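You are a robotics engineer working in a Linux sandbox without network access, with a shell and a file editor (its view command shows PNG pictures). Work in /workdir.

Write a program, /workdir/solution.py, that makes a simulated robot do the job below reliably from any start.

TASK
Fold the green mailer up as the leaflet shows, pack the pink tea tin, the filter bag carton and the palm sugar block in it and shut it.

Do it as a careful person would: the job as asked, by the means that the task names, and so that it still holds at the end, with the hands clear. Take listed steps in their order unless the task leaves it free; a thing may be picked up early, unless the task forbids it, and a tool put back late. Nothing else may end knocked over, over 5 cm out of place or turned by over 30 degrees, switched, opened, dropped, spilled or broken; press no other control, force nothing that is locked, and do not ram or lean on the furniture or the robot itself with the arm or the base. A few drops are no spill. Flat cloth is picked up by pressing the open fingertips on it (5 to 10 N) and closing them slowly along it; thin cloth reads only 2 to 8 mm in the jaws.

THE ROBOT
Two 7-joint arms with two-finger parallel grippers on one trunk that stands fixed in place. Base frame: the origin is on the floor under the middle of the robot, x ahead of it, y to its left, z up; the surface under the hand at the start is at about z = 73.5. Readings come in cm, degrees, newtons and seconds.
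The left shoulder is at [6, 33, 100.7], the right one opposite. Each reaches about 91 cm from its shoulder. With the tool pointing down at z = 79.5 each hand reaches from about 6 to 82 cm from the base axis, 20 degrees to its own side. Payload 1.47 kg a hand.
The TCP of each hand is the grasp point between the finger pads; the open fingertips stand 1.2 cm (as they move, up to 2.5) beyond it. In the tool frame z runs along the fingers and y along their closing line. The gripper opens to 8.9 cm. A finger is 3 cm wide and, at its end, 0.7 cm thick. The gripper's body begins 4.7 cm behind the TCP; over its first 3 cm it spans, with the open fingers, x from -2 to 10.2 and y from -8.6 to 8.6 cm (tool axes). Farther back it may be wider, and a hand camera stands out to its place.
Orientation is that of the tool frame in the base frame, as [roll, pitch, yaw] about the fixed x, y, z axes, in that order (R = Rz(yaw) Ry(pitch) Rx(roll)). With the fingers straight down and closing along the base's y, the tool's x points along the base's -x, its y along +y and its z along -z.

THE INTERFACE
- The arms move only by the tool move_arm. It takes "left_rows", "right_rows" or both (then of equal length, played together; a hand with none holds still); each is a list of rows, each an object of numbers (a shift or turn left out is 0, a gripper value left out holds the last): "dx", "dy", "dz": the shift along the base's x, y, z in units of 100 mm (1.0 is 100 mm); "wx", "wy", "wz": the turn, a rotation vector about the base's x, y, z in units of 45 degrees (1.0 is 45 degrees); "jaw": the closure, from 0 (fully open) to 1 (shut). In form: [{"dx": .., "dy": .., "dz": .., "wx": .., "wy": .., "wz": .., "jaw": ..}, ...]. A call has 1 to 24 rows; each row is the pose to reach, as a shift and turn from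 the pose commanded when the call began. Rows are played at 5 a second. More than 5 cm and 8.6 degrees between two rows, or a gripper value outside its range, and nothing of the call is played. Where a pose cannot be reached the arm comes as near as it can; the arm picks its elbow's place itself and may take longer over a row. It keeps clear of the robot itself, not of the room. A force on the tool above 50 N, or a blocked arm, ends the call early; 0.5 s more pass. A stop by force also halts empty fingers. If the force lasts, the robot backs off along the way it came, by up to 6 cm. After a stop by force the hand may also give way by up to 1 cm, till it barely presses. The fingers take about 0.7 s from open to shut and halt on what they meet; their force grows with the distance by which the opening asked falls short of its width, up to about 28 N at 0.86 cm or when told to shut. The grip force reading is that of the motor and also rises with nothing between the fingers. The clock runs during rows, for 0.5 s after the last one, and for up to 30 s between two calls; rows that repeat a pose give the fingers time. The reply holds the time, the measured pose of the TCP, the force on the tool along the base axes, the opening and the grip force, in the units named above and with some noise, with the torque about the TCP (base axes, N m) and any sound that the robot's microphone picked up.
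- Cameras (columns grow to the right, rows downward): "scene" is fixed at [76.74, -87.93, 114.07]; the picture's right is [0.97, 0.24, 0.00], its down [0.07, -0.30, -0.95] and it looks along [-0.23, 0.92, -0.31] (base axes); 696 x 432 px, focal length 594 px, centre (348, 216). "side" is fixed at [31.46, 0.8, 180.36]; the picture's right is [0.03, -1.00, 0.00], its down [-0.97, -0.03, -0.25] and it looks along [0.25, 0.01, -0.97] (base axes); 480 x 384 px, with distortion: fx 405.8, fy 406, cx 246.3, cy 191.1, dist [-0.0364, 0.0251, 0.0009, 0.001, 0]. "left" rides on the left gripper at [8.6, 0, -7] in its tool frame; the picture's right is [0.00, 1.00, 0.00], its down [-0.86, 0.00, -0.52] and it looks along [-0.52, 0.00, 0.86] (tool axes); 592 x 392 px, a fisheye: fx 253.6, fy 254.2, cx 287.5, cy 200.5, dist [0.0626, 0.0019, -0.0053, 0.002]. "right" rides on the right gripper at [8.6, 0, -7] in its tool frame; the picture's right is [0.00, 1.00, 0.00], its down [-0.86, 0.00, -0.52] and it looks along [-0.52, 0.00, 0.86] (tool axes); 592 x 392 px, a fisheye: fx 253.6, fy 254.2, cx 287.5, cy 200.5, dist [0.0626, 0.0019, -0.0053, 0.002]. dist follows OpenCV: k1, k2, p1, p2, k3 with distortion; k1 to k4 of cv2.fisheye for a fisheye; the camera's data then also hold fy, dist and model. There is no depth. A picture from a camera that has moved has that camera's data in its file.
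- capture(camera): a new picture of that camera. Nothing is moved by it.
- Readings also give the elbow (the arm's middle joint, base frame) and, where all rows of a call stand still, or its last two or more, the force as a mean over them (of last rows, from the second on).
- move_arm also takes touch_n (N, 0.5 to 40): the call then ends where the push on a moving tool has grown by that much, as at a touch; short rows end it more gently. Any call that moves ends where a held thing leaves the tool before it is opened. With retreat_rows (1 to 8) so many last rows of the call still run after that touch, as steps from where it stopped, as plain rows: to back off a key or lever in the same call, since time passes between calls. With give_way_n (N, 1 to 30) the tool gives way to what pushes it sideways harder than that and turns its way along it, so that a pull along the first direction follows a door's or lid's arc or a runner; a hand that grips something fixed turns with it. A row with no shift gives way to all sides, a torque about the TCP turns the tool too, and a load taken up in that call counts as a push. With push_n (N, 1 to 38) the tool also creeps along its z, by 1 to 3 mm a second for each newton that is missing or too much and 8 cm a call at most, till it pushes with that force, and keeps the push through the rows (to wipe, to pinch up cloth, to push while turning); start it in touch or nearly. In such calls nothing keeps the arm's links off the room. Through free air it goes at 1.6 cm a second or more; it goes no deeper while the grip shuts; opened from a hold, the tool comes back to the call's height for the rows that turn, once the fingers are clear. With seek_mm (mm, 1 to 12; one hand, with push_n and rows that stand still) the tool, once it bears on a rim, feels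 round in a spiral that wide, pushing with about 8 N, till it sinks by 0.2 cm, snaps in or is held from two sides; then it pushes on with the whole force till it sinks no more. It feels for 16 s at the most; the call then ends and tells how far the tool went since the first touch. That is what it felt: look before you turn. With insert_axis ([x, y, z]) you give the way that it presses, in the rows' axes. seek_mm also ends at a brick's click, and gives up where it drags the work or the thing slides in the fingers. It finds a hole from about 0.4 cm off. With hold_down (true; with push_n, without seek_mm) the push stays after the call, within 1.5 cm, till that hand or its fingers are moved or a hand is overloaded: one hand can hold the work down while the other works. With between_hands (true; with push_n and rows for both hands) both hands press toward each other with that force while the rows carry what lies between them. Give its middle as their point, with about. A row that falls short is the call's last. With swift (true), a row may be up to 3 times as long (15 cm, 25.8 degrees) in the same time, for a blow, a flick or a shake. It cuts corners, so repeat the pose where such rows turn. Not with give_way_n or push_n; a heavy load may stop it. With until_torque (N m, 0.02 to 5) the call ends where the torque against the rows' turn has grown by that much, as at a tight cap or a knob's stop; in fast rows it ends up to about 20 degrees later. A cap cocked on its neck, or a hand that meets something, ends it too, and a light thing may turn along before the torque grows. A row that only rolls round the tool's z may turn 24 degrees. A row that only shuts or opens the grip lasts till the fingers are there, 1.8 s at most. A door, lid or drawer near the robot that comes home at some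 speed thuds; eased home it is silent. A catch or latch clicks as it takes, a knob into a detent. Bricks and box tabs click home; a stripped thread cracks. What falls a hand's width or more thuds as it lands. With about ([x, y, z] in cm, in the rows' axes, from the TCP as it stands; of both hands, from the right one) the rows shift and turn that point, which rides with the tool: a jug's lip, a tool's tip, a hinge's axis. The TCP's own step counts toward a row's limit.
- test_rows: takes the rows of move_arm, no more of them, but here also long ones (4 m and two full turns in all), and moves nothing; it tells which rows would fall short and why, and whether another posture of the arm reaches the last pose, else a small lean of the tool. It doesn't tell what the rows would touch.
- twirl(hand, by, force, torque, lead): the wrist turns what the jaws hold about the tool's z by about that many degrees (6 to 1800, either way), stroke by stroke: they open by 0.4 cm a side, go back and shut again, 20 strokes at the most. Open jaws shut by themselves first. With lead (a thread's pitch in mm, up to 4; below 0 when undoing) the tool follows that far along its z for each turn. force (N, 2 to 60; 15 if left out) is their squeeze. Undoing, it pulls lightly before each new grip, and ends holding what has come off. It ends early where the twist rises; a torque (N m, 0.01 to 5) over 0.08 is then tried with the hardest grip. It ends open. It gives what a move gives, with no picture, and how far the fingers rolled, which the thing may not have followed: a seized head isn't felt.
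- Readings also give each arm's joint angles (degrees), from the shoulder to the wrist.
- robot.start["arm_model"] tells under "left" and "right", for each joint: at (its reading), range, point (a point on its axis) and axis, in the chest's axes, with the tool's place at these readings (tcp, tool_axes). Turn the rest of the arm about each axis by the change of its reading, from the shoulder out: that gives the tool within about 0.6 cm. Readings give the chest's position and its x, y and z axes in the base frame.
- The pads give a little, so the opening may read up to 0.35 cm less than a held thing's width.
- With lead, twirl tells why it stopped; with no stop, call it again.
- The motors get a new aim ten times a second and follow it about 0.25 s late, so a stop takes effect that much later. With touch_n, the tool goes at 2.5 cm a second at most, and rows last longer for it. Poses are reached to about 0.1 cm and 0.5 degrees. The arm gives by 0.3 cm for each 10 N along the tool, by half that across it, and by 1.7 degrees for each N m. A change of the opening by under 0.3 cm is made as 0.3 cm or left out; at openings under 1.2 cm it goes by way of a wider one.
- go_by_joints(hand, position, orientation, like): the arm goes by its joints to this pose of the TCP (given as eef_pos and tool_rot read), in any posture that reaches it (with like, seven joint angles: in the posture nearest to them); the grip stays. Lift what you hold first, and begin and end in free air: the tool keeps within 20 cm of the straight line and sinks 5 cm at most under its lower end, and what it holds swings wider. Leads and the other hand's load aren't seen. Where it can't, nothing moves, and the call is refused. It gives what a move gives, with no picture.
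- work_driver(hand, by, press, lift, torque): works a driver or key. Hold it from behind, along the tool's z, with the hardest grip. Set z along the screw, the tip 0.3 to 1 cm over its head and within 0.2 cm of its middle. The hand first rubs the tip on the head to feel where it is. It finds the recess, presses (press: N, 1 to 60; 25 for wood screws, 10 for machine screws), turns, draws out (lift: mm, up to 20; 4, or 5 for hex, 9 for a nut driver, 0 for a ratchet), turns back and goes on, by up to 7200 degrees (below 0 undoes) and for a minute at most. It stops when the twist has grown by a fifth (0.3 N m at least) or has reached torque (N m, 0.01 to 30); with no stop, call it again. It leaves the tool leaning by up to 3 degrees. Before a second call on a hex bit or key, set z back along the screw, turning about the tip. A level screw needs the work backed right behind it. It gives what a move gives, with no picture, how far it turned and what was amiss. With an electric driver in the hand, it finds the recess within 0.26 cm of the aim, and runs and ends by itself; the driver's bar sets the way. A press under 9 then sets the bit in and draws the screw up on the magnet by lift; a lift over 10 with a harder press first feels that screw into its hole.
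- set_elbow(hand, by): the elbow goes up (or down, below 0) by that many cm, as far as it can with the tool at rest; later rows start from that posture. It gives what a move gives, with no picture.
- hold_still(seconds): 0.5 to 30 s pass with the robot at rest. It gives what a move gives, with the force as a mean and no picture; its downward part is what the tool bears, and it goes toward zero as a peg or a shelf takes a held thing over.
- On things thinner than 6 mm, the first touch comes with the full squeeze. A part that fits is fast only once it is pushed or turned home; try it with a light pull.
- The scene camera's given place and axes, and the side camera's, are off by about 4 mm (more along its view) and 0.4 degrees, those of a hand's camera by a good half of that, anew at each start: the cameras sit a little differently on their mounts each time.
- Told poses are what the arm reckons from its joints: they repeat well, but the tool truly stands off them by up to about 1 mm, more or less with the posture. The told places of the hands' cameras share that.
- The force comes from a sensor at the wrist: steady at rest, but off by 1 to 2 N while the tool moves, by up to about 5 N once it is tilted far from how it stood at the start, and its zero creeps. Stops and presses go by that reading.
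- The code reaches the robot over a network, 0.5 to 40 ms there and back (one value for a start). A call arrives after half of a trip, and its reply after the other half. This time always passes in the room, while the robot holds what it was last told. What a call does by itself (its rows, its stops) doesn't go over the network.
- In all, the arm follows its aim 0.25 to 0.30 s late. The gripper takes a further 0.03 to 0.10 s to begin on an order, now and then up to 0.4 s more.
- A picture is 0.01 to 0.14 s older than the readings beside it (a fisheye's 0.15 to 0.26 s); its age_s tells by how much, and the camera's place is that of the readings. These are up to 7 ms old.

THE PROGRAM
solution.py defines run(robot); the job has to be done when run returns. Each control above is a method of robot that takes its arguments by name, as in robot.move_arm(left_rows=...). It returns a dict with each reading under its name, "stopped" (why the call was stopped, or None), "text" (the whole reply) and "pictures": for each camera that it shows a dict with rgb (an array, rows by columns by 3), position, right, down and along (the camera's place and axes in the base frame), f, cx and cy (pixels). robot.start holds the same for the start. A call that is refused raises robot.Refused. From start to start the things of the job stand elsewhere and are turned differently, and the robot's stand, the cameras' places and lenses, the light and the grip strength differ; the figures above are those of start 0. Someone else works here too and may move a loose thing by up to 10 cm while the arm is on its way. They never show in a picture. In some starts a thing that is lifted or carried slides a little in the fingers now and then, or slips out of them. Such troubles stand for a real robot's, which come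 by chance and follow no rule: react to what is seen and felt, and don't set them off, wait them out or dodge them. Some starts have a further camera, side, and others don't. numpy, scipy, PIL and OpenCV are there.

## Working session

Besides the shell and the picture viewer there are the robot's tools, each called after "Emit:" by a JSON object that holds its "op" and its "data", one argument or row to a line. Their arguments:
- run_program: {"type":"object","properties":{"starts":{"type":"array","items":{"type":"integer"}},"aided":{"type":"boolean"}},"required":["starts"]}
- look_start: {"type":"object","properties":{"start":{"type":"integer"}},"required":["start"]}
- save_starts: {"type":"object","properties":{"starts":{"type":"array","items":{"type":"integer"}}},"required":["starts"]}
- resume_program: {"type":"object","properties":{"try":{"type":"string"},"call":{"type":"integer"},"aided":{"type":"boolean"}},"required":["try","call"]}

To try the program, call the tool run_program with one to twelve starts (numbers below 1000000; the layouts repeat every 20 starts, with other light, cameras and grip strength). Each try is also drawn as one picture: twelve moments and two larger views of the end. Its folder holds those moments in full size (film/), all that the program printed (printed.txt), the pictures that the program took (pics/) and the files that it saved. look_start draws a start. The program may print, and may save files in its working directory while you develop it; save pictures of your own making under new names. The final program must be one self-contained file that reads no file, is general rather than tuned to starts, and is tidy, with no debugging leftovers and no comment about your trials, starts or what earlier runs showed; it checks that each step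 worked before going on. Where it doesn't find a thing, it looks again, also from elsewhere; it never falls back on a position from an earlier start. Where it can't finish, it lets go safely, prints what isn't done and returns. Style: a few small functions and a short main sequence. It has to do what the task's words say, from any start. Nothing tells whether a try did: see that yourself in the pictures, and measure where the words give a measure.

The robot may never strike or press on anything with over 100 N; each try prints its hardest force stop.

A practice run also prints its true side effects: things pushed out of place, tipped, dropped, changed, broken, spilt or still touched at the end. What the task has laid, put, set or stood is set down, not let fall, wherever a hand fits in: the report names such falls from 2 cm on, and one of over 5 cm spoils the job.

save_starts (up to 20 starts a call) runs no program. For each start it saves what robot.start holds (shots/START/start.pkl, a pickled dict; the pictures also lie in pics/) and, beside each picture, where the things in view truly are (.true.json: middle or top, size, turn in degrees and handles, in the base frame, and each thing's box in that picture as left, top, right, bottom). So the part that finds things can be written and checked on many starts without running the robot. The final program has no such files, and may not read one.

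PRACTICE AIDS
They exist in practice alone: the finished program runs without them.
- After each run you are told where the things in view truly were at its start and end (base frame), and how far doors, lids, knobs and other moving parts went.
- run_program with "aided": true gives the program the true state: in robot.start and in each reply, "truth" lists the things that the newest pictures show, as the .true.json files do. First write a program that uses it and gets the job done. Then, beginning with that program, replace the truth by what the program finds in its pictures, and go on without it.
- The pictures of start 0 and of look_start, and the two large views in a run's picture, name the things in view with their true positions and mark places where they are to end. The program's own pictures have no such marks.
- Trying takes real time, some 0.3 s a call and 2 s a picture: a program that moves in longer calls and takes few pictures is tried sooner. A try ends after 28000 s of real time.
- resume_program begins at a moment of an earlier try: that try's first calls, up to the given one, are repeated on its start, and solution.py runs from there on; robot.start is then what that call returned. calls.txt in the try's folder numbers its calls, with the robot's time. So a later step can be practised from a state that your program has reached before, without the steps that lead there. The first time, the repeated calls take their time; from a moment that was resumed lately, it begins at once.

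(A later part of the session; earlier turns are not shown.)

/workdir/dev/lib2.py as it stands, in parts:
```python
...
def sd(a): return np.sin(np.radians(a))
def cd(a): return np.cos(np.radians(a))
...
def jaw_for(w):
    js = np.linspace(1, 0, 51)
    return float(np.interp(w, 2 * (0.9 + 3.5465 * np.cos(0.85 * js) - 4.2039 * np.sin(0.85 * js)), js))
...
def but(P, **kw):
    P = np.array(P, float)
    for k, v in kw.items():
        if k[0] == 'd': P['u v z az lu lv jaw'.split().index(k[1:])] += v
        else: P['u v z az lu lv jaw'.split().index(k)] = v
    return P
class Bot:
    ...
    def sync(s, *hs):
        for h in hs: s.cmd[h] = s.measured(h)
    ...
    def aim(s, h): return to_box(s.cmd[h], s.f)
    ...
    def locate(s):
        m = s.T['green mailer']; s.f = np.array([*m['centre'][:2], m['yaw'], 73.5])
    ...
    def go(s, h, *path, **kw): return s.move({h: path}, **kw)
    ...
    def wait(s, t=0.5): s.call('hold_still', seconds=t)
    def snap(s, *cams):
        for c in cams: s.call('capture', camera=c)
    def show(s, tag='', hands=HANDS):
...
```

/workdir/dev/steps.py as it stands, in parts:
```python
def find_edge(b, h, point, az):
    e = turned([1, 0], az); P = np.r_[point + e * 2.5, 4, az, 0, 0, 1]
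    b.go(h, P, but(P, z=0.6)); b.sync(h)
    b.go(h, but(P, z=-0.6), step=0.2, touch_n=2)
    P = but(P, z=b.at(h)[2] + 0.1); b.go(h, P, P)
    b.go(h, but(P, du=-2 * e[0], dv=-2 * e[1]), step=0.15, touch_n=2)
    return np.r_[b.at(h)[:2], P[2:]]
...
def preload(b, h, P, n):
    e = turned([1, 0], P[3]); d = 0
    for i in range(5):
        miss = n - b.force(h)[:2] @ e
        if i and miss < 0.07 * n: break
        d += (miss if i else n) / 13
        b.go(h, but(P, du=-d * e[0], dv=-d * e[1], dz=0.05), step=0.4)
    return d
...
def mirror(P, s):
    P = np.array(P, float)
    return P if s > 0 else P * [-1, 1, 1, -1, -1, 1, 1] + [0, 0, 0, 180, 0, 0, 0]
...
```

```bash
cd /workdir && cat dev/steps.py dev/e10.py dev/mk.sh dev/lg.sh && cat dev/geo.py && ls runs dev
```

```text
def find_edge(b, h, point, az):
    e = turned([1, 0], az); P = np.r_[point + e * 2.5, 4, az, 0, 0, 1]
    b.go(h, P, but(P, z=0.6)); b.sync(h)
    b.go(h, but(P, z=-0.6), step=0.2, touch_n=2)
    P = but(P, z=b.at(h)[2] + 0.1); b.go(h, P, P)
    b.go(h, but(P, du=-2 * e[0], dv=-2 * e[1]), step=0.15, touch_n=2)
    return np.r_[b.at(h)[:2], P[2:]]
def under(hinge, az, t, r, k):
    """Pose whose leading bottom edge touches the underside of a panel that stands at t degrees."""
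    e = turned([1, 0], az)
    return np.r_[hinge + e * (r * cd(t) + 0.15 * sd(t) + 1.55 * cd(k)), 0.15 + r * sd(t) - 0.15 * cd(t) - 1.55 * sd(k), az, e * k, 1]
def presser(u, v, az, k=25):
    return np.r_[u, v, 0.3 + 1.55 * sd(k), az, turned([k, 0], az), 0]
def preload(b, h, P, n):
    e = turned([1, 0], P[3]); d = 0
    for i in range(5):
        miss = n - b.force(h)[:2] @ e
        if i and miss < 0.07 * n: break
        d += (miss if i else n) / 13
        b.go(h, but(P, du=-d * e[0], dv=-d * e[1], dz=0.05), step=0.4)
    return d
def front_wall(b):
    b.move({'left': [[-2.5, 6, 22, 90, 0, 25, 0]], 'right': [[-2.5, -18, 22, -90, 0, 0, 1]]})
    b.snap('scene', 'side')
    b.hold('left', presser(-2.5, 2.7, 90), 28)
    h = 'right'; L = 6.3; H = np.array([-2.5, -5.9])
    P = find_edge(b, h, H - [0, L], -90); d = preload(b, h, P, 15.5); b.show('pre')
    ease = lambda t: np.interp(t, [20, 45, 70], [0, 0.2, 0.5])
    b.go(h, *[but(P, dv=L * (1 - cd(t)) + d - ease(t), dz=L * sd(t) + 0.1 - 0.7 * ease(t)) for t in range(4, 69, 4)]); b.show('lifted', [h])
    b.go(h, but(b.aim(h), dv=-1.2, dz=0.7), but(b.aim(h), dv=-6), step=1); b.sync(h); b.show('off', [h]); b.locate()
    arc = lambda t: under(H, -90, t, 4.3, 25)
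    b.go(h, but(arc(25), dv=-3.5), *[arc(t) for t in np.linspace(25, 141, 11)]); b.wait(4); b.show('over', [h])
    b.go(h, *[arc(t) for t in np.linspace(125, 60, 5)], but(arc(60), dv=-3, dz=6)); b.show('rest', [h])
    b.unhold('left')
def back_wall(b):
    b.locate(); h = 'left'
    b.move({'left': [[-5, 12, 12, 90, 0, 20, 0], [-11, 25, 8, 109, 0, 0, 1]], 'right': [[-8, -14, 16, -90, 0, -20, 0], but(presser(-17.5, 0, 180), dz=14)]}); b.snap('scene', 'side')
    b.hold('right', presser(-17.5, 0, 180), 22); b.locate()
    P = find_edge(b, h, np.array([-10.5, 22.05]), 109); d = preload(b, h, P, 5.5); b.show('pre')
    P = b.aim(h); L = 16.2
    for T in ((2, 4, 6), (9, 12, 15), (19, 23, 27), (32, 37, 42), (47, 52)):
        b.go(h, *[but(P, dv=-L * (1 - cd(t)), dz=L * sd(t) + 0.1) for t in T]); b.show('lift', [h])
    b.wait(1.5)
    b.go(h, but(b.aim(h), du=-1.5, dv=1), but(b.aim(h), du=-8, dv=6)); b.show('off'); b.sync(h); b.locate()
    H = np.array([-3, 5.9]); arc = lambda t: under(H, 90, t, 21, np.interp(t, [60, 120], [35, 15]))
    b.go(h, but(arc(10), du=-12, dv=4, dz=8), but(arc(10), dv=5), arc(10)); b.show('under')
    for T in ((20, 30, 40), (50, 60, 70), (80, 90, 100), (110, 120, 130), (136, 142)):
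        b.go(h, *[arc(t) for t in T]); b.show('fold', [h])
    b.wait(4); b.show('over')
    b.go(h, *[arc(t) for t in np.linspace(132, 65, 7)]); b.show('rest')
    b.go(h, but(b.aim(h), dz=10))
    b.unhold('right'); b.snap('scene', 'side')
def mirror(P, s):
    P = np.array(P, float)
    return P if s > 0 else P * [-1, 1, 1, -1, -1, 1, 1] + [0, 0, 0, 180, 0, 0, 0]
def grip_front(b, h, P):
    """P: u, az, lean along u"""
    G = np.array([P[0], -6.0, 3.0, P[1], P[2], 0, jaw_for(4)])
    b.go(h, but(G, z=12, dv=-1), but(G, z=7.5, dv=-1), but(G, dv=-0.6), but(G, jaw=1), but(G, jaw=1)); b.sync(h)
def let_go(b, h):
    b.sync(h); P = b.at(h); b.go(h, but(P, jaw=jaw_for(3.5)), but(P, jaw=jaw_for(3.5)), but(P, jaw=jaw_for(3.5), z=10)); b.sync(h)
def turn_box(b, goal):
    b.locate(); h = 'right'
    b.move({'left': [[0, 28, 25, 90, 0, 0, 1]], 'right': [[-12, -10, 14, 180, 0, 0, 1], [-2, -8, 14, 0, 0, 0, 0.5]]})
    grip_front(b, h, (-2, 0, 0)); b.show('gripped')
    P = b.at(h); f0 = b.f.copy(); goal = np.r_[goal, f0[3]]
    b.go(h, *[to_box(to_base(but(P, dz=0.1), f0 + (goal - f0) * k), f0) for k in np.linspace(0.1, 1, 10)])
    b.f = goal; b.show('turned'); let_go(b, h); b.snap('scene', 'side'); b.show('free')
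EAR = [(13.0, 9.3, 2.4, 0, 40, 7), (12.9, 6.9, 2.4, 0, 40, 7), (12.9, 5.3, 2.5, 0, 39, 0), (12.4, 3.7, 2.6, 0, 37, -8), (10.5, 2.5, 2.9, 0, 36, -18), (8.0, 2.8, 3.0, 0, 26, -18), (6.4, 3.8, 3.0, 0, 20, -18), (5.8, 5.0, 3.0, 0, 17, -18)]
def ear(b, h, s, t):
    path = [mirror(np.r_[p, 1] * [1, t, 1, 1, 1, t, 1], s) for p in EAR]; name = ('right ' if s > 0 else 'left ') + ('back' if t > 0 else 'front') + ' ear'
    b.go(h, but(path[0], du=6 * s, dv=-9 * t, dz=8), but(path[0], du=5 * s, dz=3), path[0]); b.snap('scene'); b.show('behind', [h])
    for P in path[1:]: b.go(h, P, step=1.5); b.show(name, [h])
    b.wait(3); b.show('held')
    b.go(h, but(path[-1], dv=-2 * t, dz=1), but(path[-1], du=s, dv=-3.5 * t, dz=8), step=2); b.show('rest', [h])
def run(robot):
    b = Bot(robot); b.locate()
    turn_box(b, (48, 21, -90)); b.locate()
    grip_front(b, 'right', (4, 0, 25)); b.show('grip'); b.go('right', *[b.aim('right')] * 2, push_n=12, hold_down=True, insert_axis=[0, 0, -1]); b.show('held'); b.locate()
    ear(b, 'left', -1, 1); ear(b, 'left', -1, -1); b.snap('scene', 'side', 'left')
#!/bin/bash
cd /workdir; cat ${LIB:-dev/lib2.py} "$@" > solution.py; python3 -m py_compile solution.py; date +%T
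#!/bin/bash
cd /workdir; date +%T; d=$(ls -d runs/* | sort -V | tail -${1:-1} | head -1); echo $d; cat $d/log.txt $d/*/log.txt 2>/dev/null | cut -c1-230
import numpy as np, cv2
from scipy.spatial.transform import Rotation as Rot
exec(open('/workdir/dev/lib2.py').read().split('class Bot')[0].replace('def print','def _print'))
def opening(j): return 2 * (0.9 + 3.5465 * np.cos(0.85 * j) - 4.2039 * np.sin(0.85 * j))
def boxes(j):
    w = max(opening(j), 0) / 2; t = tip_reach(j); B = {}
    for s, n in ((1, '+'), (-1, '-')):
        for name, x, y0, y1, z0, z1 in (('tip', 1.55, w, w + .65, t - 1.1, t), ('finger', 1.55, w, w + 1.25, t - 4.2, t - 1.1), ('root', 1.55, w, w + 2.3, t - 5.5, t - 4.2),
                ('root2', 1.9, w + .3, w + 3.4, t - 6.8, t - 5.5), ('knuckle', 1.9, 2, np.interp(j, [0, .5, 1], [8.6, 7.3, 5.1]), -9.5, np.interp(j, [0, .5, 1], [-5.3, -4.3, -3.5]))):
            B[name + n] = np.array([[-x, min(s * y0, s * y1), z0], [x, max(s * y0, s * y1), z1]])
    B['palm'] = np.array([[-2, -5.2, -8], [3.7, 5.2, -4.7]]); B['body'] = np.array([[-3.7, -5.2, -16], [3.7, 5.2, -8]])
    B['bbox'] = np.array([[-5.6, -2.5, -12], [-3, 2.5, -8]]); B['cam'] = np.array([[7.2, -1.6, -10.4], [11.4, 1.6, -6.2]])
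    B['rod'] = np.array([[3.7, -.7, -11.5], [9, .7, -8.5]]); B['wrist'] = np.array([[-4, -4, -29], [4, 4, -16]])
    return B
def dist(P, pts, skip=()):
    p, R = tcp_of(np.array(P, float)); q = R.inv().apply(pts - p); best = (99, '')
    for n, (lo, hi) in boxes(P[6]).items():
        if n.rstrip('+-') in skip: continue
        d = np.maximum(lo - q, q - hi); d = np.linalg.norm(np.maximum(d, 0), axis=1) + np.minimum(d.max(1), 0)
        if d.min() < best[0]: best = (d.min(), n)
    return best
def hand_pts(P, skip=(), n=4):
    p, R = tcp_of(np.array(P, float)); out = []
    for k, (lo, hi) in boxes(P[6]).items():
        if k.rstrip('+-') in skip: continue
        g = np.stack(np.meshgrid(*[np.linspace(a, b, n) for a, b in zip(lo, hi)]), -1).reshape(-1, 3); out.append(g)
    return R.apply(np.vstack(out)) + p
def rectp(x, y0, y1): return [(-x, y0), (x, y0), (x, y1), (-x, y1)]
# name: parent, hinge point, outward azimuth, outline (flat coordinates)
PANELS = {'base': (None, (0, 0), 0, rectp(9.3, -5.9, 5.9)), 'front': ('base', (0, -5.9), -90, rectp(9, -12.2, -5.9)), 'back': ('base', (0, 5.9), 90, rectp(9, 5.9, 12.2)),
    'lid': ('back', (0, 12.2), 90, rectp(8.2, 12.2, 23.67)), 'tuck': ('lid', (0, 23.67), 90, [(-7.7, 23.67), (7.7, 23.67), (7.7, 27.5), (7.1, 28.7), (6, 29.3), (-6, 29.3), (-7.1, 28.7), (-7.7, 27.5)])}
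for s, n in ((1, 'R'), (-1, 'L')):
    m = lambda o, t=1: [(s * x, t * y) for x, y in o]; a = 90 - 90 * s
    ear = [(9, 6.1), (13.9, 6.1), (14.3, 6.6), (14.3, 10.4), (12, 11.75), (9, 12)]
    PANELS['fear' + n] = ('front', (9 * s, -9), a, m(ear, -1)); PANELS['bear' + n] = ('back', (9 * s, 9), a, m(ear))
    PANELS['outer' + n] = ('base', (9.3 * s, 0), a, m([(9.3, -5.9), (15.63, -5.9), (15.63, 5.9), (9.3, 5.9)]))
    PANELS['top' + n] = ('outer' + n, (15.63 * s, 0), a, m([(15.63, -5.5), (16.3, -5.5), (16.3, 5.5), (15.63, 5.5)]))
    PANELS['inner' + n] = ('top' + n, (16.3 * s, 0), a, m([(16.3, -5.5), (22.4, -5.2), (22.4, 5.2), (16.3, 5.5)]))
    PANELS['wing' + n] = ('lid', (8.2 * s, 18), a, m([(8.2, 12.4), (9.5, 12.7), (11, 13.7), (12.5, 15.4), (13.6, 17.3), (13.6, 21), (8.2, 22.85)]))
def place(name, pts, ang):
    pts = np.array(pts, float)
    if pts.shape[-1] == 2: pts = np.c_[pts, np.full(len(pts), 0.15)]
    while PANELS[name][0]:
        par, h, a, _ = PANELS[name]; h = np.array([*h, 0.15])
        pts = Rot.from_rotvec(np.array([sd(a), -cd(a), 0]) * ang.get(name, 0), degrees=True).apply(pts - h) + h; name = par
    return pts
_fill = {}
def cloud(ang, only=None, skip=()):
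    out = []
    for n, (_, _, _, o) in PANELS.items():
        if n in skip or (only and n not in only): continue
        if n not in _fill:
            o = np.array(o, np.float32); g = np.stack(np.meshgrid(*[np.arange(a, b, 0.8) for a, b in zip(o.min(0), o.max(0))]), -1).reshape(-1, 2)
            g = [p for p in g if cv2.pointPolygonTest(o, (float(p[0]), float(p[1])), False) > 0]
            e = np.vstack([np.linspace(a, b, int(np.linalg.norm(b - a) / 0.4) + 2) for a, b in zip(o, np.roll(o, 1, 0))])
            _fill[n] = np.vstack([e] + g)
        out.append(place(n, _fill[n], ang))
    return np.vstack(out)
def draw(ang, poses, path='/tmp/a.png', S=14, views=((0, 1), (0, 2), (1, 2))):
    tiles = []
    for ax in views:
        im = np.full((560, 620, 3), 255, np.uint8); o = np.array([310, 300 if ax[1] == 1 else 520])
        px = lambda p: (p[:, list(ax)] * [S, -S] + o).astype(np.int32)
        for n, (_, _, _, ol) in PANELS.items(): cv2.polylines(im, [px(place(n, ol, ang))], True, (0, 150, 0), 2)
        for i, P in enumerate(poses):
            p, R = tcp_of(np.array(P, float))
            for lo, hi in boxes(P[6]).values():
                g = np.stack(np.meshgrid(*zip(lo, hi)), -1).reshape(-1, 3)
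                cv2.polylines(im, [cv2.convexHull(px(R.apply(g) + p))], True, [(200, 0, 0), (0, 0, 200), (0, 0, 0), (200, 0, 200)][i % 4], 1)
        tiles.append(im)
    cv2.imwrite(path, np.hstack(tiles))
dev:
base.py
cam.py
e1.py
e10.py
e2.py
e3.py
e4.py
e5.py
e6.py
e7.py
e8.py
e9.py
geo.py
grect.py
kin.py
lay.py
lg.sh
lib.py
lib2.py
mk.sh
mont.py
rect.py
s1.py
steps.py

runs:
002_start11
003_start0
004_start5
005_start5
006_start5
007_start5
008_start5
009_start5
010_start5
011_start5
012_start5
013_start11
014_start11
015_start5
016_start5
017_start5
018_start5
019_start16
020_start16
021_start16
022_start16
023_start16
024_start16
```

```bash
cd /workdir && ls runs/024_start16 runs/024_start16/* | head -60; tail -12 runs/024_start16/calls.txt | cut -c1-200; dev/lg.sh; cat shots/16/*scene.true.json shots/16/pics/*scene.true.json 2>/dev/null | head -120
```

```text
runs/024_start16/calls.txt
runs/024_start16/film.png
runs/024_start16/log.txt
runs/024_start16/printed.txt
runs/024_start16/solution.py

runs/024_start16:
calls.txt
film
film.png
log.txt
pics
printed.txt
solution.py

runs/024_start16/film:
00_0s.png
01_14s.png
02_26s.png
03_46s.png
04_57s.png
05_69s.png
06_83s.png
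07_97s.png
08_106s.png
09_119s.png
10_131s.png
11_133s.png

runs/024_start16/pics:
062_side.json
062_side.png
070_scene.json
070_scene.png
071_side.json
071_side.png
076_scene.json
076_scene.png
089_scene.json
089_scene.png
100_scene.json
100_scene.png
101_side.json
101_side.png
102_left.json
102_left.png
71 122.0 s move_arm
72 123.0 s move_arm
73 123.9 s move_arm
74 124.8 s move_arm
75 125.8 s move_arm
76 126.7 s move_arm
77 127.4 s move_arm
78 130.9 s hold_still
79 132.7 s move_arm
80 132.7 s capture
81 132.7 s capture
82 132.7 s capture
15:24:38
runs/024_start16
#3 92s gripped: L[0.02,28.00,25.06] F[-0.3,-0.3,-0.1] R[-2.00,-5.91,3.09] F[-0.1,-0.2,0.3] | box 0.0,0.0,0.1 y0 | BW=71.0 FW=89.7 LBE=-1.4 LFE=-1.0 RFE=-1.0 TF=1.4
#4 97s turned: L[-19.31,1.83,25.06] F[-0.0,-0.3,0.0] R[-1.91,-5.93,3.15] F[-0.3,-0.2,0.2] | box 0.1,-0.0,0.1 y0 t1 | BW=68.8 FW=89.4 LBE=-1.4 LFE=-1.0 RBE=-1.3 RFE=-1.0
#7 99s free: L[-19.29,1.82,25.06] F[0.2,-0.3,0.1] R[-1.94,-5.93,10.08] F[0.1,0.3,0.3] | box 0.1,-0.0,0.0 y0 | BW=68.7 FW=78.3 LBE=-1.4 LFE=-1.0 RFE=-1.0 TF=1.4
#8 102s grip: L[-19.43,1.85,25.05] F[-0.0,-0.2,-0.3] R[3.95,-5.98,2.94] F[-0.0,-0.2,0.2] | box -0.0,-0.1,0.1 y0 | BW=67.8 FW=89.7 LFE=-1.0 RBE=-1.3 RFE=-1.0
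#9 103s held: L[-19.42,1.83,25.06] F[-0.0,-0.1,-0.2] R[3.86,-5.93,2.89] F[2.9,-2.3,9.7] | box -0.1,-0.1,0.0 y0 | BW=67.8 FW=90.0 LFE=-1.0 RBE=-1.3 RFE=-1.0
#11 106s behind: L[-13.09,9.31,2.55] F[1.8,1.0,0.1] | box -0.1,0.1,0.1 y0 | BW=67.7 FW=89.9 LBE=-1.3 RBE=-1.3 RFE=-1.0
#12 107s left back ear: L[-13.05,6.83,2.49] F[1.1,2.0,-0.3] | box -0.1,0.1,0.1 y0 | BW=82.0 FW=89.9 LBE=12.3 LFE=-1.0 RFE=-1.0
#13 109s left back ear: L[-12.93,5.29,2.61] F[0.5,2.1,-0.4] | box -0.1,0.1,0.1 y1 | BW=90.2 FW=90.0 LBE=26.9 LFE=-1.0 RFE=-1.0
#14 110s left back ear: L[-12.64,4.06,2.95] F[-2.3,7.3,0.8] | box -0.2,-0.1,0.2 y1 t2 | BW=93.4 FW=91.9 LBE=40.9 LFE=-1.0 RFE=-1.0
#15 111s left back ear: L[-10.51,2.49,3.03] F[0.3,1.8,-0.5] | box -0.1,0.0,0.1 y1 | BW=89.8 FW=89.9 LBE=90.5 LFE=-1.0 RFE=-1.0
#16 112s left back ear: L[-8.08,2.70,3.12] F[-0.3,1.1,-0.5] | box -0.1,0.0,0.1 y1 | BW=76.9 FW=89.9 LBE=125.1 LFE=-1.0 RFE=-1.0
#17 113s left back ear: L[-6.38,3.79,3.16] F[0.5,0.9,-0.3] | box -0.1,0.1,0.0 y0 | BW=68.1 FW=89.9 LBE=145.3 LFE=-1.0 RFE=-1.0
#18 114s left back ear: L[-5.77,4.97,3.08] F[0.4,0.3,-0.2] | box -0.1,0.1,0.0 y0 | BW=62.0 FW=89.9 LBE=157.0 LFE=-1.0 RFE=-1.0
#19 117s held: L[-5.80,4.97,3.10] F[0.5,0.6,0.1] R[3.83,-5.78,2.82] F[1.6,-2.2,11.1] | box -0.1,0.1,0.0 y0 | BW=61.7 FW=89.8 LBE=156.7 LFE=-1.0 RFE=-1.0
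#20 119s rest: L[-6.82,1.42,11.03] F[0.7,0.6,-0.4] | box -0.1,0.1,0.0 y0 | BW=61.6 FW=89.8 LBE=89.2 LFE=-1.0 RBE=-1.3 RFE=-1.0
#22 121s behind: L[-12.97,-9.35,2.43] F[1.4,1.4,-0.3] | box -0.1,0.1,0.0 y0 | BW=61.6 FW=89.7 LBE=89.2 LFE=-1.0 RBE=-1.3 RFE=-1.0
#23 122s left front ear: L[-12.90,-6.96,2.49] F[1.5,0.9,-0.4] | box -0.1,0.1,0.0 y0 | BW=61.6 FW=89.7 LBE=89.2 LFE=4.0 RBE=-1.3 RFE=-1.0
#24 123s left front ear: L[-12.91,-5.33,2.60] F[1.2,0.4,0.5] | box -0.1,0.2,0.0 y0 | BW=61.6 FW=89.8 LBE=89.2 LFE=24.4 RBE=-1.3 RFE=-1.0
#25 124s left front ear: L[-12.43,-3.75,2.69] F[0.7,-0.1,0.7] | box 0.0,0.2,0.0 y0 | BW=61.6 FW=89.9 LBE=89.2 LFE=51.3 RBE=-1.3 RFE=-1.0
#26 125s left front ear: L[-10.54,-2.56,2.98] F[0.4,-0.1,0.6] | box 0.0,0.2,0.0 y0 | BW=61.6 FW=89.8 LBE=89.2 LFE=88.5 RFE=-1.0
#27 126s left front ear: L[-8.06,-2.80,3.17] F[0.1,0.6,0.9] | box -0.1,0.2,0.1 y0 | BW=61.6 FW=89.8 LBE=89.2 LFE=134.9 RBE=-1.3 RFE=-1.0
#28 127s left front ear: L[-6.43,-3.82,3.14] F[0.2,1.1,0.5] | box -0.1,0.2,0.1 y0 | BW=61.6 FW=89.7 LBE=89.2 LFE=163.2 RBE=-1.3 RFE=-1.0
#29 127s left front ear: L[-6.08,-4.65,3.23] F[-3.7,6.7,0.5] | box -0.2,-0.1,0.1 y2 | BW=61.6 FW=89.3 LBE=89.1 LFE=172.0 RBE=-1.3 RFE=-1.0
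#30 131s held: L[-6.04,-4.76,3.22] F[-3.4,5.3,0.8] R[3.86,-5.94,2.78] F[4.6,-3.7,12.4] | box -0.2,-0.2,0.0 y2 | BW=61.6 FW=89.4 LBE=89.1 LFE=172.0 RBE=-1.3 RFE=-1.0
#31 133s rest: L[-6.75,-1.55,11.09] F[1.4,0.2,0.7] | box -0.1,0.1,0.0 y1 | BW=61.6 FW=89.8 LBE=89.1 LFE=98.9 RBE=-1.3
{"time_s": 0.0, "things": [{"name": "green mailer", "centre": [50.2, 12.3, 73.6], "size": [18.6, 11.8, 0.3], "yaw": 1.0, "tilt": 0, "foot_top_z": [73.5, 73.8], "box": [263, 231, 388, 278]}, {"name": "pink tea tin", "centre": [57.5, -29.0, 75.4], "size": [7.5, 5.0, 2.0], "yaw": 13.0, "tilt": 0, "foot_top_z": [74.4, 76.4], "box": [476, 346, 550, 402]}, {"name": "green mailer inside", "top": [50.2, 12.7, 73.8], "size": [14.2, 9.1], "yaw": 1.0}, {"name": "filter bag carton", "centre": [56.1, -20.1, 75.3], "size": [7.0, 4.8, 1.8], "yaw": 4.0, "tilt": 0, "foot_top_z": [74.4, 76.2], "box": [426, 314, 493, 358]}, {"name": "palm sugar block", "centre": [54.7, -11.2, 75.3], "size": [6.0, 4.0, 1.8], "yaw": 12.0, "tilt": 0, "foot_top_z": [74.4, 76.2], "box": [390, 287, 440, 322]}, {"name": "order board", "centre": [56.1, -20.1, 73.9], "size": [13.0, 27.0, 0.9], "yaw": 9.0, "tilt": 0, "foot_top_z": [73.5, 74.4], "box": [360, 285, 579, 430]}, {"name": "green mailer left outer wall", "centre": [37.7, 12.0, 73.6], "moves": "turns", "axis": [-0.02, 1.0, 0.0], "pivot": [40.9, 12.1, 73.6], "now": -0.0, "shut_open": [90.0, 0.0], "box": [227, 248, 285, 287]}, {"name": "green mailer left wall top", "centre": [34.2, 11.9, 73.6], "moves": "turns", "axis": [-0.02, 1.0, 0.0], "pivot": [34.6, 11.9, 73.6], "now": -0.0, "shut_open": [90.0, 0.0], "box": [225, 255, 246, 287]}, {"name": "green mailer left inner wall", "centre": [30.8, 11.9, 73.6], "handles": [[28.5, 11.8, 73.6]], "moves": "turns", "axis": [-0.02, 1.0, 0.0],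 "pivot": [33.9, 11.9, 73.6], "now": -0.0, "shut_open": [90.0, 0.0], "box": [188, 256, 242, 294]}, {"name": "green mailer left back ear", "centre": [38.4, 21.0, 73.6], "handles": [[36.3, 20.5, 73.6]], "moves": "turns", "axis": [-0.02, 1.0, 0.0], "pivot": [41.0, 21.2, 73.6], "now": 0.0, "shut_open": [90.0, 0.0], "box": [228, 235, 264, 253]}, {"name": "green mailer left front ear", "centre": [38.8, 3.1, 73.6], "handles": [[36.7, 3.5, 73.6]], "moves": "turns", "axis": [-0.02, 1.0, 0.0], "pivot": [41.4, 3.0, 73.6], "now": -0.0, "shut_open": [90.0, 0.0], "box": [255, 278, 301, 300]}, {"name": "green mailer front wall", "centre": [50.4, 3.3, 73.6], "moves": "turns", "axis": [-1.0, -0.02, 0.0], "pivot": [50.3, 6.4, 73.6], "now": 0.0, "shut_open": [90.0, 0.0], "box": [287, 256, 405, 297]}, {"name": "green mailer back wall", "centre": [50.0, 21.4, 73.6], "moves": "turns", "axis": [1.0, 0.02, 0.0], "pivot": [50.1, 18.2, 73.6], "now": -0.0, "shut_open": [90.0, 0.0], "box": [255, 219, 356, 248]}, {"name": "green mailer right front ear", "centre": [62.0, 3.7, 73.6], "handles": [[64.1, 4.1, 73.6]], "moves": "turns", "axis": [0.02, -1.0, 0.0], "pivot": [59.4, 3.4, 73.6], "now": -0.0, "shut_open": [90.0, 0.0], "box": [387, 251, 427, 272]}, {"name": "green mailer left lid wing", "centre": [39.3, 30.1, 73.6], "handles": [[37.0, 31.2, 73.6]], "moves": "turns", "axis": [-0.02, 1.0, 0.0], "pivot": [41.6, 29.9, 73.6], "now": 0.0, "shut_open": [90.0, 0.0], "box": [219, 214, 258, 235]}, {"name": "green mailer lid", "centre": [49.8, 30.3, 73.6], "moves": "turns", "axis": [1.0, 0.02, 0.0], "pivot": [49.9, 24.5, 73.6], "now": -0.0, "shut_open": [90.0, 0.0], "box": [242, 201, 339, 234]}]}
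```

View /workdir/start0/pics/000_side.png

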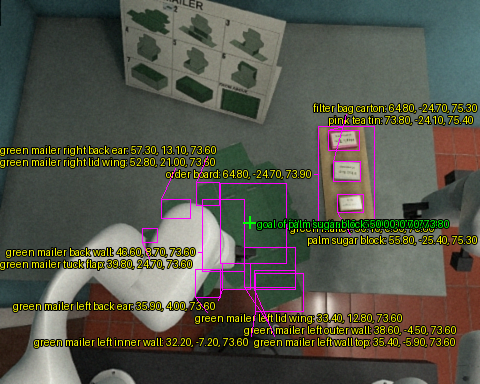

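```bash
cd /workdir && cat >> dev/steps.py <<'EOF'
def side(b, h, s):
    M = lambda *P: mirror(P, s); L = 13.1
    b.go(h, M(14, 0, 13, 0, 10, 0, 1), M(24.9, 0, 8, 0, 0, 0, 1))
    P = find_edge(b, h, np.array([22.4 * s, 0]), 90 - 90 * s); d = preload(b, h, P, 4.8); b.show('pre')
    P = b.aim(h)
    for T in ((3, 6, 9), (13, 17, 21), (27, 34), (42, 50), (60, 70)):
        b.go(h, *[but(P, du=-s * (L * (1 - cd(t)) - np.interp(t, [20, 45], [0, d])), dz=L * sd(t) + 0.1 - np.interp(t, [20, 60], [0, 1.5])) for t in T]); b.show('lift', [h])
    J = jaw_for(4.5)
    b.go(h, M(15.2, 0, 11, 90, 0, -28, J)); b.snap('scene'); b.show('turned', [h])
    for u, z in ((12.5, 11), (10, 9.8), (8.3, 8.2), (8, 6.5), (7.7, 5), (7.4, 3.2)):
        b.go(h, M(u, 0, z, 90, 0, -28, J), step=1.5); b.show('sweep', [h])
    b.snap('scene')
    for w in (3.5, 2.5, 1.6, 1.0, 0):
        b.go(h, M(min(9.6 - w / 2, 8.97), 0, 3.2, 90, 0, -28, jaw_for(w))); b.show('pinch %.2f' % b.last[h + '_opening'], [h])
    b.wait(2); b.snap('scene', 'side', h); b.show('held')
    b.go(h, M(8.97, 0, 3.2, 90, 0, -28, jaw_for(3)), M(8.97, 0, 3.2, 90, 0, -28, jaw_for(3)), M(8.97, -3, 10, 90, 0, -28, jaw_for(3))); b.snap('scene', 'side', h); b.show('free')
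EOF
cat > dev/e11.py <<'EOF'
def run(robot):
    b = Bot(robot); b.snap('scene'); b.locate()
    side(b, 'left', -1)
EOF
dev/mk.sh dev/steps.py dev/e11.py
```

```text
15:26:36
```

Emit:
{"op": "resume_program", "data": {
  "try": "024_start16",
  "call": 82,
  "aided": true
}}

```text
start 16: the program ran to its end; ended at 166 s after 34 calls; force stops 0; side effects: mailer front is still touched; picture: runs/025_start16/film.png
truly, at the start (base frame, cm): green mailer middle [50.2, 12.3, 73.6], turned 1.0 degrees; pink tea tin middle [57.5, -29.0, 75.4], turned 13.0 degrees; green mailer inside top [50.2, 12.7, 73.8], turned 1.0 degrees; filter bag carton middle [56.1, -20.1, 75.3], turned 4.0 degrees; palm sugar block middle [54.7, -11.2, 75.3], turned 12.0 degrees; order board middle [56.1, -20.1, 73.9], turned 9.0 degrees; green mailer left outer wall middle [37.7, 12.0, 73.6], turned to -0.0 degrees (shut 90.0, open 0.0); green mailer left wall top middle [34.2, 11.9, 73.6], turned to -0.0 degrees (shut 90.0, open 0.0); green mailer left inner wall middle [30.8, 11.9, 73.6], turned to -0.0 degrees (shut 90.0, open 0.0); green mailer left back ear middle [38.4, 21.0, 73.6], turned to 0.0 degrees (shut 90.0, open 0.0); green mailer left front ear middle [38.8, 3.1, 73.6], turned to -0.0 degrees (shut 90.0, open 0.0); green mailer front wall middle [50.4, 3.3, 73.6], turned to 0.0 degrees (shut 90.0, open 0.0); green mailer back wall middle [50.0, 21.4, 73.6], turned to -0.0 degrees (shut 90.0, open 0.0); green mailer right front ear middle [62.0, 3.7, 73.6], turned to -0.0 degrees (shut 90.0, open 0.0); green mailer left lid wing middle [39.3, 30.1, 73.6], turned to 0.0 degrees (shut 90.0, open 0.0); green mailer lid middle [49.8, 30.3, 73.6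], turned to -0.0 degrees (shut 90.0, open 0.0)
truly, at the end (base frame, cm): green mailer middle [48.0, 21.1, 73.7], turned -90.0 degrees; pink tea tin middle [57.5, -29.0, 75.4], turned 13.0 degrees; green mailer inside top [48.4, 21.1, 73.8], turned -90.0 degrees; filter bag carton middle [56.1, -20.1, 75.3], turned 4.0 degrees; palm sugar block middle [54.7, -11.2, 75.3], turned 12.0 degrees; green mailer front wall middle [42.1, 21.1, 76.8], turned to 89.7 degrees (shut 90.0, open 0.0); green mailer right front ear middle [42.2, 9.4, 76.7], turned to -0.9 degrees (shut 90.0, open 0.0); green mailer left front ear middle [44.6, 30.1, 76.7], turned to 89.4 degrees (shut 90.0, open 0.0); green mailer right outer wall middle [48.1, 8.6, 73.7], turned to 0.5 degrees (shut 90.0, open 0.0); green mailer left back ear middle [53.0, 30.2, 77.6], turned to 89.1 degrees (shut 90.0, open 0.0); green mailer left outer wall middle [47.9, 33.6, 73.7], turned to 0.2 degrees (shut 90.0, open 0.0); green mailer right wall top middle [48.2, 5.1, 73.7], turned to 0.8 degrees (shut 90.0, open 0.0); green mailer back wall middle [55.4, 21.2, 76.4], turned to 61.7 degrees (shut 90.0, open 0.0); green mailer left wall top middle [47.9, 37.1, 73.7], turned to 0.2 degrees (shut 90.0, open 0.0); green mailer right back ear middle [55.5, 9.6, 76.3], turned to -1.2 degrees (shut 90.0, open 0.0); green mailer left lid wing middle [59.5, 31.7, 84.3], turned to 0.4 degrees (shut 90.0, open 0.0)
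truly, parts that move: green mailer left outer wall turns from 90 (shut) to 0 (open) degrees: -0 at the start, -0 to 5.3 on the way, 0.2 at the end; green mailer left wall top turns from 90 (shut) to 0 (open) degrees: -0 at the start, -0.7 to 5.1 on the way, 0.2 at the end; green mailer left inner wall turns from 90 (shut) to 0 (open) degrees: -0 at the start, -0.9 to 4.7 on the way, 0.4 at the end; green mailer left back ear turns from 90 (shut) to 0 (open) degrees: 0 at the start, -1.4 to 157 on the way, 89.1 at the end; green mailer left front ear turns from 90 (shut) to 0 (open) degrees: -0 at the start, -1 to 172 on the way, 89.4 at the end; green mailer front wall turns from 90 (shut) to 0 (open) degrees: 0 at the start, 0 to 91.9 on the way, 89.7 at the end; green mailer back wall turns from 90 (shut) to 0 (open) degrees: -0 at the start, -0 to 93.4 on the way, 61.7 at the end; green mailer right front ear turns from 90 (shut) to 0 (open) degrees: -0 at the start, -1 to -0 on the way, -0.9 at the end
```

```bash
cd /workdir && dev/lg.sh
```

```text
15:28:19
runs/025_start16
#7 141s pre: L[-23.92,0.03,0.22] F[-5.3,0.3,0.3] R[3.80,-5.94,2.72] F[0.9,-1.1,10.7] | box 0.0,0.0,0.1 y-1 | BW=61.7 FW=89.7 LBE=89.1 LFE=98.8 RBE=-1.3
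#8 142s lift: L[-23.67,0.02,2.35] F[-4.0,0.4,0.4] | box 0.0,0.0,0.0 y-1 | BW=61.7 FW=89.7 LBE=89.1 LFE=98.8 LIW=4.7 LOW=5.3 LWT=5.1 RBE=-1.3
#9 144s lift: L[-22.70,-0.02,4.87] F[0.1,-0.2,0.0] | box 0.0,0.0,0.0 y-1 | BW=61.7 FW=89.7 LBE=89.1 LFE=98.8 RBE=-1.3
#10 144s lift: L[-21.52,-0.07,7.06] F[0.2,-0.5,0.4] | box 0.0,0.0,0.1 y-1 | BW=61.7 FW=89.7 LBE=89.1 LFE=98.8 RBE=-1.3
#11 145s lift: L[-19.26,-0.03,9.12] F[-0.1,-0.3,0.0] | box 0.0,0.0,0.0 y-1 | BW=61.7 FW=89.7 LBE=89.1 LFE=98.8
#12 146s lift: L[-15.32,0.00,11.09] F[-0.4,-0.4,0.7] | box 0.0,0.0,0.0 y-1 | BW=61.7 FW=89.7 LBE=89.1 LFE=98.8
#14 150s turned: L[-15.28,0.06,11.02] F[-0.4,0.5,-1.0] | box 0.0,0.0,0.1 y-1 | BW=61.7 FW=89.7 LBE=89.1 LFE=98.8
#15 151s sweep: L[-12.60,0.07,10.98] F[-0.3,0.6,-1.0] | box 0.0,0.0,0.1 y-1 | BW=61.7 FW=89.7 LBE=89.1 LFE=98.8
#16 152s sweep: L[-10.08,0.04,9.83] F[-0.5,0.4,-0.8] | box 0.0,0.0,0.0 y-1 | BW=61.7 FW=89.7 LBE=89.1 LFE=98.8
#17 154s sweep: L[-8.39,0.05,8.20] F[-0.4,0.6,-0.9] | box 0.0,0.0,0.0 y-1 | BW=61.7 FW=89.7 LBE=89.1 LFE=98.8
#18 155s sweep: L[-8.05,-0.02,6.47] F[-0.2,0.6,-0.7] | box 0.0,0.0,0.1 y-1 | BW=61.7 FW=89.7 LBE=89.1 LFE=98.8
#19 156s sweep: L[-7.72,0.02,5.05] F[-0.3,0.4,-0.8] | box 0.0,0.0,0.0 y-1 | BW=61.7 FW=89.7 LBE=89.1 LFE=98.8
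#20 157s sweep: L[-7.42,0.05,3.22] F[0.0,0.6,-0.8] | box 0.0,0.0,0.0 y-1 | BW=61.7 FW=89.7 LBE=89.1 LFE=98.8
#22 157s pinch 3.16: L[-7.92,0.02,3.24] F[-0.6,0.6,-1.0] | box 0.0,0.0,0.0 y-1 | BW=61.7 FW=89.7 LBE=89.1 LFE=98.8
#23 159s pinch 2.24: L[-8.38,0.01,3.13] F[-0.1,0.5,-1.1] | box 0.0,0.0,0.0 y-1 | BW=61.7 FW=89.6 LBE=89.1 LFE=98.8
#24 159s pinch 1.36: L[-8.83,0.01,3.15] F[-0.6,0.1,-0.7] | box 0.0,0.0,0.0 y-1 | BW=61.7 FW=89.6 LBE=89.1 LFE=97.3
#25 161s pinch 0.88: L[-8.94,0.02,3.20] F[-0.4,0.6,-0.9] | box 0.0,0.0,0.0 y-1 | BW=61.7 FW=89.7 LBE=89.1 LFE=93.4
#26 162s pinch 0.28: L[-9.07,0.01,3.21] F[0.4,0.2,2.5] | box 0.0,0.0,0.0 y-1 | BW=61.7 FW=89.7 LBE=89.1 LFE=89.5
#30 164s held: L[-9.08,0.02,3.21] F[0.4,0.7,2.5] R[3.80,-5.91,2.67] F[1.0,-1.0,10.5] | box 0.0,0.0,0.1 y-1 | BW=61.7 FW=89.8 LBE=89.1 LFE=89.4
#34 166s free: L[-9.00,-3.03,9.91] F[-1.1,0.6,-1.4] R[3.80,-5.91,2.66] F[1.8,-1.5,12.3] | box 0.0,0.0,0.1 y-1 | BW=61.7 FW=89.7 LBE=89.1 LFE=89.4 RBE=-1.2
```

```bash
cd /workdir && python3 - <<'EOF'
s=open('dev/steps.py').read()
a=s.index("    for T in ((3, 6, 9), (13, 17, 21), (27, 34)"); e=s.index("    J = jaw_for(4.5)")
s=s[:a]+"""    for T in (((.03, .6), (.1, 1.2), (.22, 1.8), (.38, 2.3)), ((.62, 2.9), (.9, 3.5), (1.25, 4.1), (1.7, 4.7)), ((2.8, 5.8), (4.5, 7)), ((7, 8.5),), ((9, 9.5),)):
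        b.go(h, *[but(P, du=-s * x, dz=z + 0.1) for x, z in T]); b.show('lift', [h])
"""+s[e:]
s=s.replace("d = preload(b, h, P, 4.8)","d = preload(b, h, P, 6)").replace("M(15.2, 0, 11, 90, 0, -28, J)","M(15.6, 0, 10.3, 90, 0, -28, J)").replace("((12.5, 11), (10, 9.8)","((12.5, 10.3), (10, 9.5)")
open('dev/steps.py','w').write(s)
EOF
dev/mk.sh dev/steps.py dev/e11.py
```

```text
15:29:05
```

Emit:
{"op": "resume_program", "data": {
  "try": "024_start16",
  "call": 82,
  "aided": true
}}

```text
start 16: the program ran to its end; ended at 166 s after 34 calls; force stops 0; side effects: mailer front is still touched; picture: runs/026_start16/film.png
truly, at the start (base frame, cm): green mailer middle [50.2, 12.3, 73.6], turned 1.0 degrees; pink tea tin middle [57.5, -29.0, 75.4], turned 13.0 degrees; green mailer inside top [50.2, 12.7, 73.8], turned 1.0 degrees; filter bag carton middle [56.1, -20.1, 75.3], turned 4.0 degrees; palm sugar block middle [54.7, -11.2, 75.3], turned 12.0 degrees; order board middle [56.1, -20.1, 73.9], turned 9.0 degrees; green mailer left outer wall middle [37.7, 12.0, 73.6], turned to -0.0 degrees (shut 90.0, open 0.0); green mailer left wall top middle [34.2, 11.9, 73.6], turned to -0.0 degrees (shut 90.0, open 0.0); green mailer left inner wall middle [30.8, 11.9, 73.6], turned to -0.0 degrees (shut 90.0, open 0.0); green mailer left back ear middle [38.4, 21.0, 73.6], turned to 0.0 degrees (shut 90.0, open 0.0); green mailer left front ear middle [38.8, 3.1, 73.6], turned to -0.0 degrees (shut 90.0, open 0.0); green mailer front wall middle [50.4, 3.3, 73.6], turned to 0.0 degrees (shut 90.0, open 0.0); green mailer back wall middle [50.0, 21.4, 73.6], turned to -0.0 degrees (shut 90.0, open 0.0); green mailer right front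 ear middle [62.0, 3.7, 73.6], turned to -0.0 degrees (shut 90.0, open 0.0); green mailer left lid wing middle [39.3, 30.1, 73.6], turned to 0.0 degrees (shut 90.0, open 0.0); green mailer lid middle [49.8, 30.3, 73.6], turned to -0.0 degrees (shut 90.0, open 0.0)
truly, at the end (base frame, cm): green mailer middle [48.0, 21.1, 73.6], turned -90.0 degrees; pink tea tin middle [57.5, -29.0, 75.4], turned 13.0 degrees; green mailer inside top [48.4, 21.1, 73.8], turned -90.0 degrees; filter bag carton middle [56.1, -20.1, 75.3], turned 4.0 degrees; palm sugar block middle [54.7, -11.2, 75.3], turned 12.0 degrees; green mailer front wall middle [42.1, 21.0, 76.8], turned to 89.7 degrees (shut 90.0, open 0.0); green mailer right front ear middle [42.2, 9.4, 76.7], turned to -0.9 degrees (shut 90.0, open 0.0); green mailer left front ear middle [44.7, 30.0, 76.7], turned to 89.9 degrees (shut 90.0, open 0.0); green mailer right outer wall middle [48.1, 8.6, 73.7], turned to 0.5 degrees (shut 90.0, open 0.0); green mailer left back ear middle [53.0, 30.1, 77.6], turned to 89.1 degrees (shut 90.0, open 0.0); green mailer left outer wall middle [48.0, 33.6, 73.7], turned to 0.0 degrees (shut 90.0, open 0.0); green mailer right wall top middle [48.2, 5.1, 73.7], turned to 0.8 degrees (shut 90.0, open 0.0); green mailer back wall middle [55.4, 21.1, 76.4], turned to 61.7 degrees (shut 90.0, open 0.0); green mailer left wall top middle [47.9, 37.0, 73.7], turned to 13.4 degrees (shut 90.0, open 0.0); green mailer right back ear middle [55.5, 9.5, 76.3], turned to -1.2 degrees (shut 90.0, open 0.0); green mailer left inner wall middle [47.9, 40.4, 74.5], turned to -0.1 degrees (shut 90.0, open 0.0)
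truly, parts that move: green mailer left outer wall turns from 90 (shut) to 0 (open) degrees: -0 at the start, -0 to 3.7 on the way, 0 at the end; green mailer left wall top turns from 90 (shut) to 0 (open) degrees: -0 at the start, -0 to 25.4 on the way, 13.4 at the end; green mailer left inner wall turns from 90 (shut) to 0 (open) degrees: -0 at the start, -0.2 to 15.5 on the way, -0.1 at the end; green mailer left back ear turns from 90 (shut) to 0 (open) degrees: 0 at the start, 0 to 89.1 on the way, 89.1 at the end; green mailer left front ear turns from 90 (shut) to 0 (open) degrees: -0 at the start, -0 to 98.8 on the way, 89.9 at the end; green mailer front wall turns from 90 (shut) to 0 (open) degrees: 0 at the start, 0 to 89.8 on the way, 89.7 at the end; green mailer back wall turns from 90 (shut) to 0 (open) degrees: -0 at the start, -0 to 61.7 on the way, 61.7 at the end; green mailer right front ear turns from 90 (shut) to 0 (open) degrees: -0 at the start, -0.9 to -0 on the way, -0.9 at the end
```

```bash
cd /workdir && dev/lg.sh
```

```text
15:30:01
runs/026_start16
#7 141s pre: L[-23.92,0.01,0.19] F[-6.5,1.1,0.2] R[3.83,-5.92,2.72] F[1.1,-1.2,12.1] | box 0.0,0.0,0.1 y-1 | BW=61.7 FW=89.7 LBE=89.1 LFE=98.8 RBE=-1.3
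#8 142s lift: L[-23.49,0.03,2.61] F[-6.6,0.9,1.1] | box 0.1,-0.0,0.0 y-1 | BW=61.7 FW=89.7 LBE=89.1 LFE=98.8 LIW=7.8 LOW=3.7 LWT=8.1 RBE=-1.3
#9 144s lift: L[-22.08,0.01,5.06] F[-4.6,1.7,1.7] | box 0.1,-0.0,0.0 y-1 | BW=61.7 FW=89.7 LBE=89.1 LFE=98.8 LIW=15.5 LOW=3.6 LWT=25.4 RBE=-1.3
#10 145s lift: L[-18.99,-0.11,7.20] F[0.1,-0.6,-0.2] | box 0.1,-0.0,0.0 y-1 | BW=61.7 FW=89.7 LBE=89.1 LFE=98.8 LWT=13.4
#11 146s lift: L[-16.51,-0.04,8.79] F[0.3,-0.0,-0.2] | box 0.1,-0.0,0.0 y-1 | BW=61.7 FW=89.7 LBE=89.1 LFE=98.8 LWT=13.4
#12 146s lift: L[-14.46,-0.03,9.76] F[0.0,0.0,0.3] | box 0.1,-0.0,0.0 y-1 | BW=61.7 FW=89.7 LBE=89.1 LFE=98.8 LWT=13.4
#14 149s turned: L[-15.66,-0.02,10.22] F[-0.5,0.5,-0.9] | box 0.1,-0.0,0.1 y-1 | BW=61.7 FW=89.7 LBE=89.1 LFE=98.8 LWT=13.4
#15 150s sweep: L[-12.48,0.00,10.28] F[-0.5,0.4,-1.0] | box 0.1,-0.0,0.1 y-1 | BW=61.7 FW=89.8 LBE=89.1 LFE=98.8 LWT=13.4
#16 151s sweep: L[-9.98,0.06,9.47] F[-0.4,0.7,-0.8] | box 0.1,-0.0,0.0 y-1 | BW=61.7 FW=89.8 LBE=89.1 LFE=98.8 LWT=13.4
#17 152s sweep: L[-8.34,0.06,8.15] F[-0.4,0.6,-1.0] | box 0.0,0.0,0.0 y-1 | BW=61.7 FW=89.8 LBE=89.1 LFE=98.8 LWT=13.4
#18 153s sweep: L[-8.02,0.02,6.48] F[-0.4,0.9,-0.8] | box 0.0,0.0,0.0 y-1 | BW=61.7 FW=89.8 LBE=89.1 LFE=98.8 LWT=13.4
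#19 154s sweep: L[-7.64,0.02,5.08] F[-0.4,0.9,-1.0] | box 0.0,0.0,0.0 y-1 | BW=61.7 FW=89.8 LBE=89.1 LFE=98.8 LWT=13.4
#20 155s sweep: L[-7.37,0.00,3.17] F[-0.2,0.3,-1.0] | box 0.0,0.0,0.0 y-1 | BW=61.7 FW=89.8 LBE=89.1 LFE=98.8 LWT=13.4
#22 157s pinch 3.16: L[-7.86,0.00,3.17] F[-0.4,0.3,-0.9] | box 0.0,0.0,0.0 y-1 | BW=61.7 FW=89.8 LBE=89.1 LFE=98.8 LWT=13.4
#23 158s pinch 2.24: L[-8.33,0.03,3.18] F[-0.5,0.6,-0.9] | box 0.0,0.0,0.0 y-1 | BW=61.7 FW=89.8 LBE=89.1 LFE=98.8 LWT=13.4
#24 159s pinch 1.36: L[-8.77,0.02,3.19] F[-0.6,0.5,-1.2] | box 0.0,0.0,0.0 y-1 | BW=61.7 FW=89.8 LBE=89.1 LFE=96.9 LWT=13.4
#25 159s pinch 0.88: L[-8.90,0.00,3.15] F[-0.6,0.7,-1.0] | box 0.0,0.0,0.0 y-1 | BW=61.7 FW=89.8 LBE=89.1 LFE=93.2 LWT=13.4
#26 160s pinch 0.32: L[-8.98,0.01,3.20] F[-3.8,0.8,-0.8] | box 0.0,0.0,0.1 y-1 | BW=61.7 FW=89.7 LBE=89.1 LFE=89.9 LWT=13.4
#30 163s held: L[-8.97,0.02,3.20] F[-3.7,0.9,-0.9] R[3.85,-5.88,2.67] F[2.3,-1.8,11.9] | box 0.0,0.0,0.0 y-1 | BW=61.7 FW=89.7 LBE=89.1 LFE=89.8 LWT=13.4
#34 166s free: L[-9.00,-2.90,9.93] F[-0.3,0.6,-1.1] R[3.85,-5.90,2.68] F[0.1,-1.4,11.5] | box 0.0,0.0,0.0 y-1 | BW=61.7 FW=89.7 LBE=89.1 LFE=89.9 LWT=13.4 RBE=-1.2
```

```bash
cd /workdir && python3 - <<'EOF'
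s=open('dev/steps.py').read()
a=s.index("def side(b, h, s):"); e=s.index("    b.snap('scene')\n    for w in")
s=s[:a]+"""def side(b, h, s):
    M = lambda *P: mirror(P, s); L = 6.45
    b.go(h, M(14, 0, 13, 0, 10, 0, 1), M(24.9, 0, 8, 0, 0, 0, 1))
    P = find_edge(b, h, np.array([22.4 * s, -0.8]), 90 - 90 * s); d = preload(b, h, P, 10); b.show('pre')
    P = b.aim(h); ease = lambda t: np.interp(t, [20, 45, 70], [0, 0.2, 0.5])
    for T in np.arange(4, 65, 4).reshape(4, 4):
        b.go(h, *[but(P, du=-s * (L * (1 - cd(t)) - ease(t)), dz=L * sd(t) + 0.05 - 0.7 * ease(t)) for t in T]); b.show('lift', [h])
    b.wait(1)
    b.go(h, but(b.aim(h), du=1.2 * s, dz=0.7), but(b.aim(h), du=6 * s), step=1); b.sync(h); b.show('off', [h])
    b.go(h, M(23.5, 0, 1.8, 90, 30, -10, 1)); b.snap('scene'); b.show('turned', [h])
    for u, z, lu, lv, w in ((20.2, 1.9, 30, -10, 0), (19.3, 4.6, 25, -15, 0), (17.8, 7, 20, -20, 0), (15.6, 9, 10, -25, 1.5), (13.3, 10, 0, -28, 3.5), (10.2, 9.8, 0, -28, 4.5), (8.3, 8.2, 0, -28, 4.5), (8, 6.5, 0, -28, 4.5), (7.7, 5, 0, -28, 4.5), (7.4, 3.2, 0, -28, 4.5)):
        b.go(h, M(u, 0, z, 90, lu, lv, jaw_for(w)), step=1.5); b.show('sweep', [h])
"""+s[e:]
open('dev/steps.py','w').write(s)
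EOF
dev/mk.sh dev/steps.py dev/e11.py
```

```text
15:31:16
```

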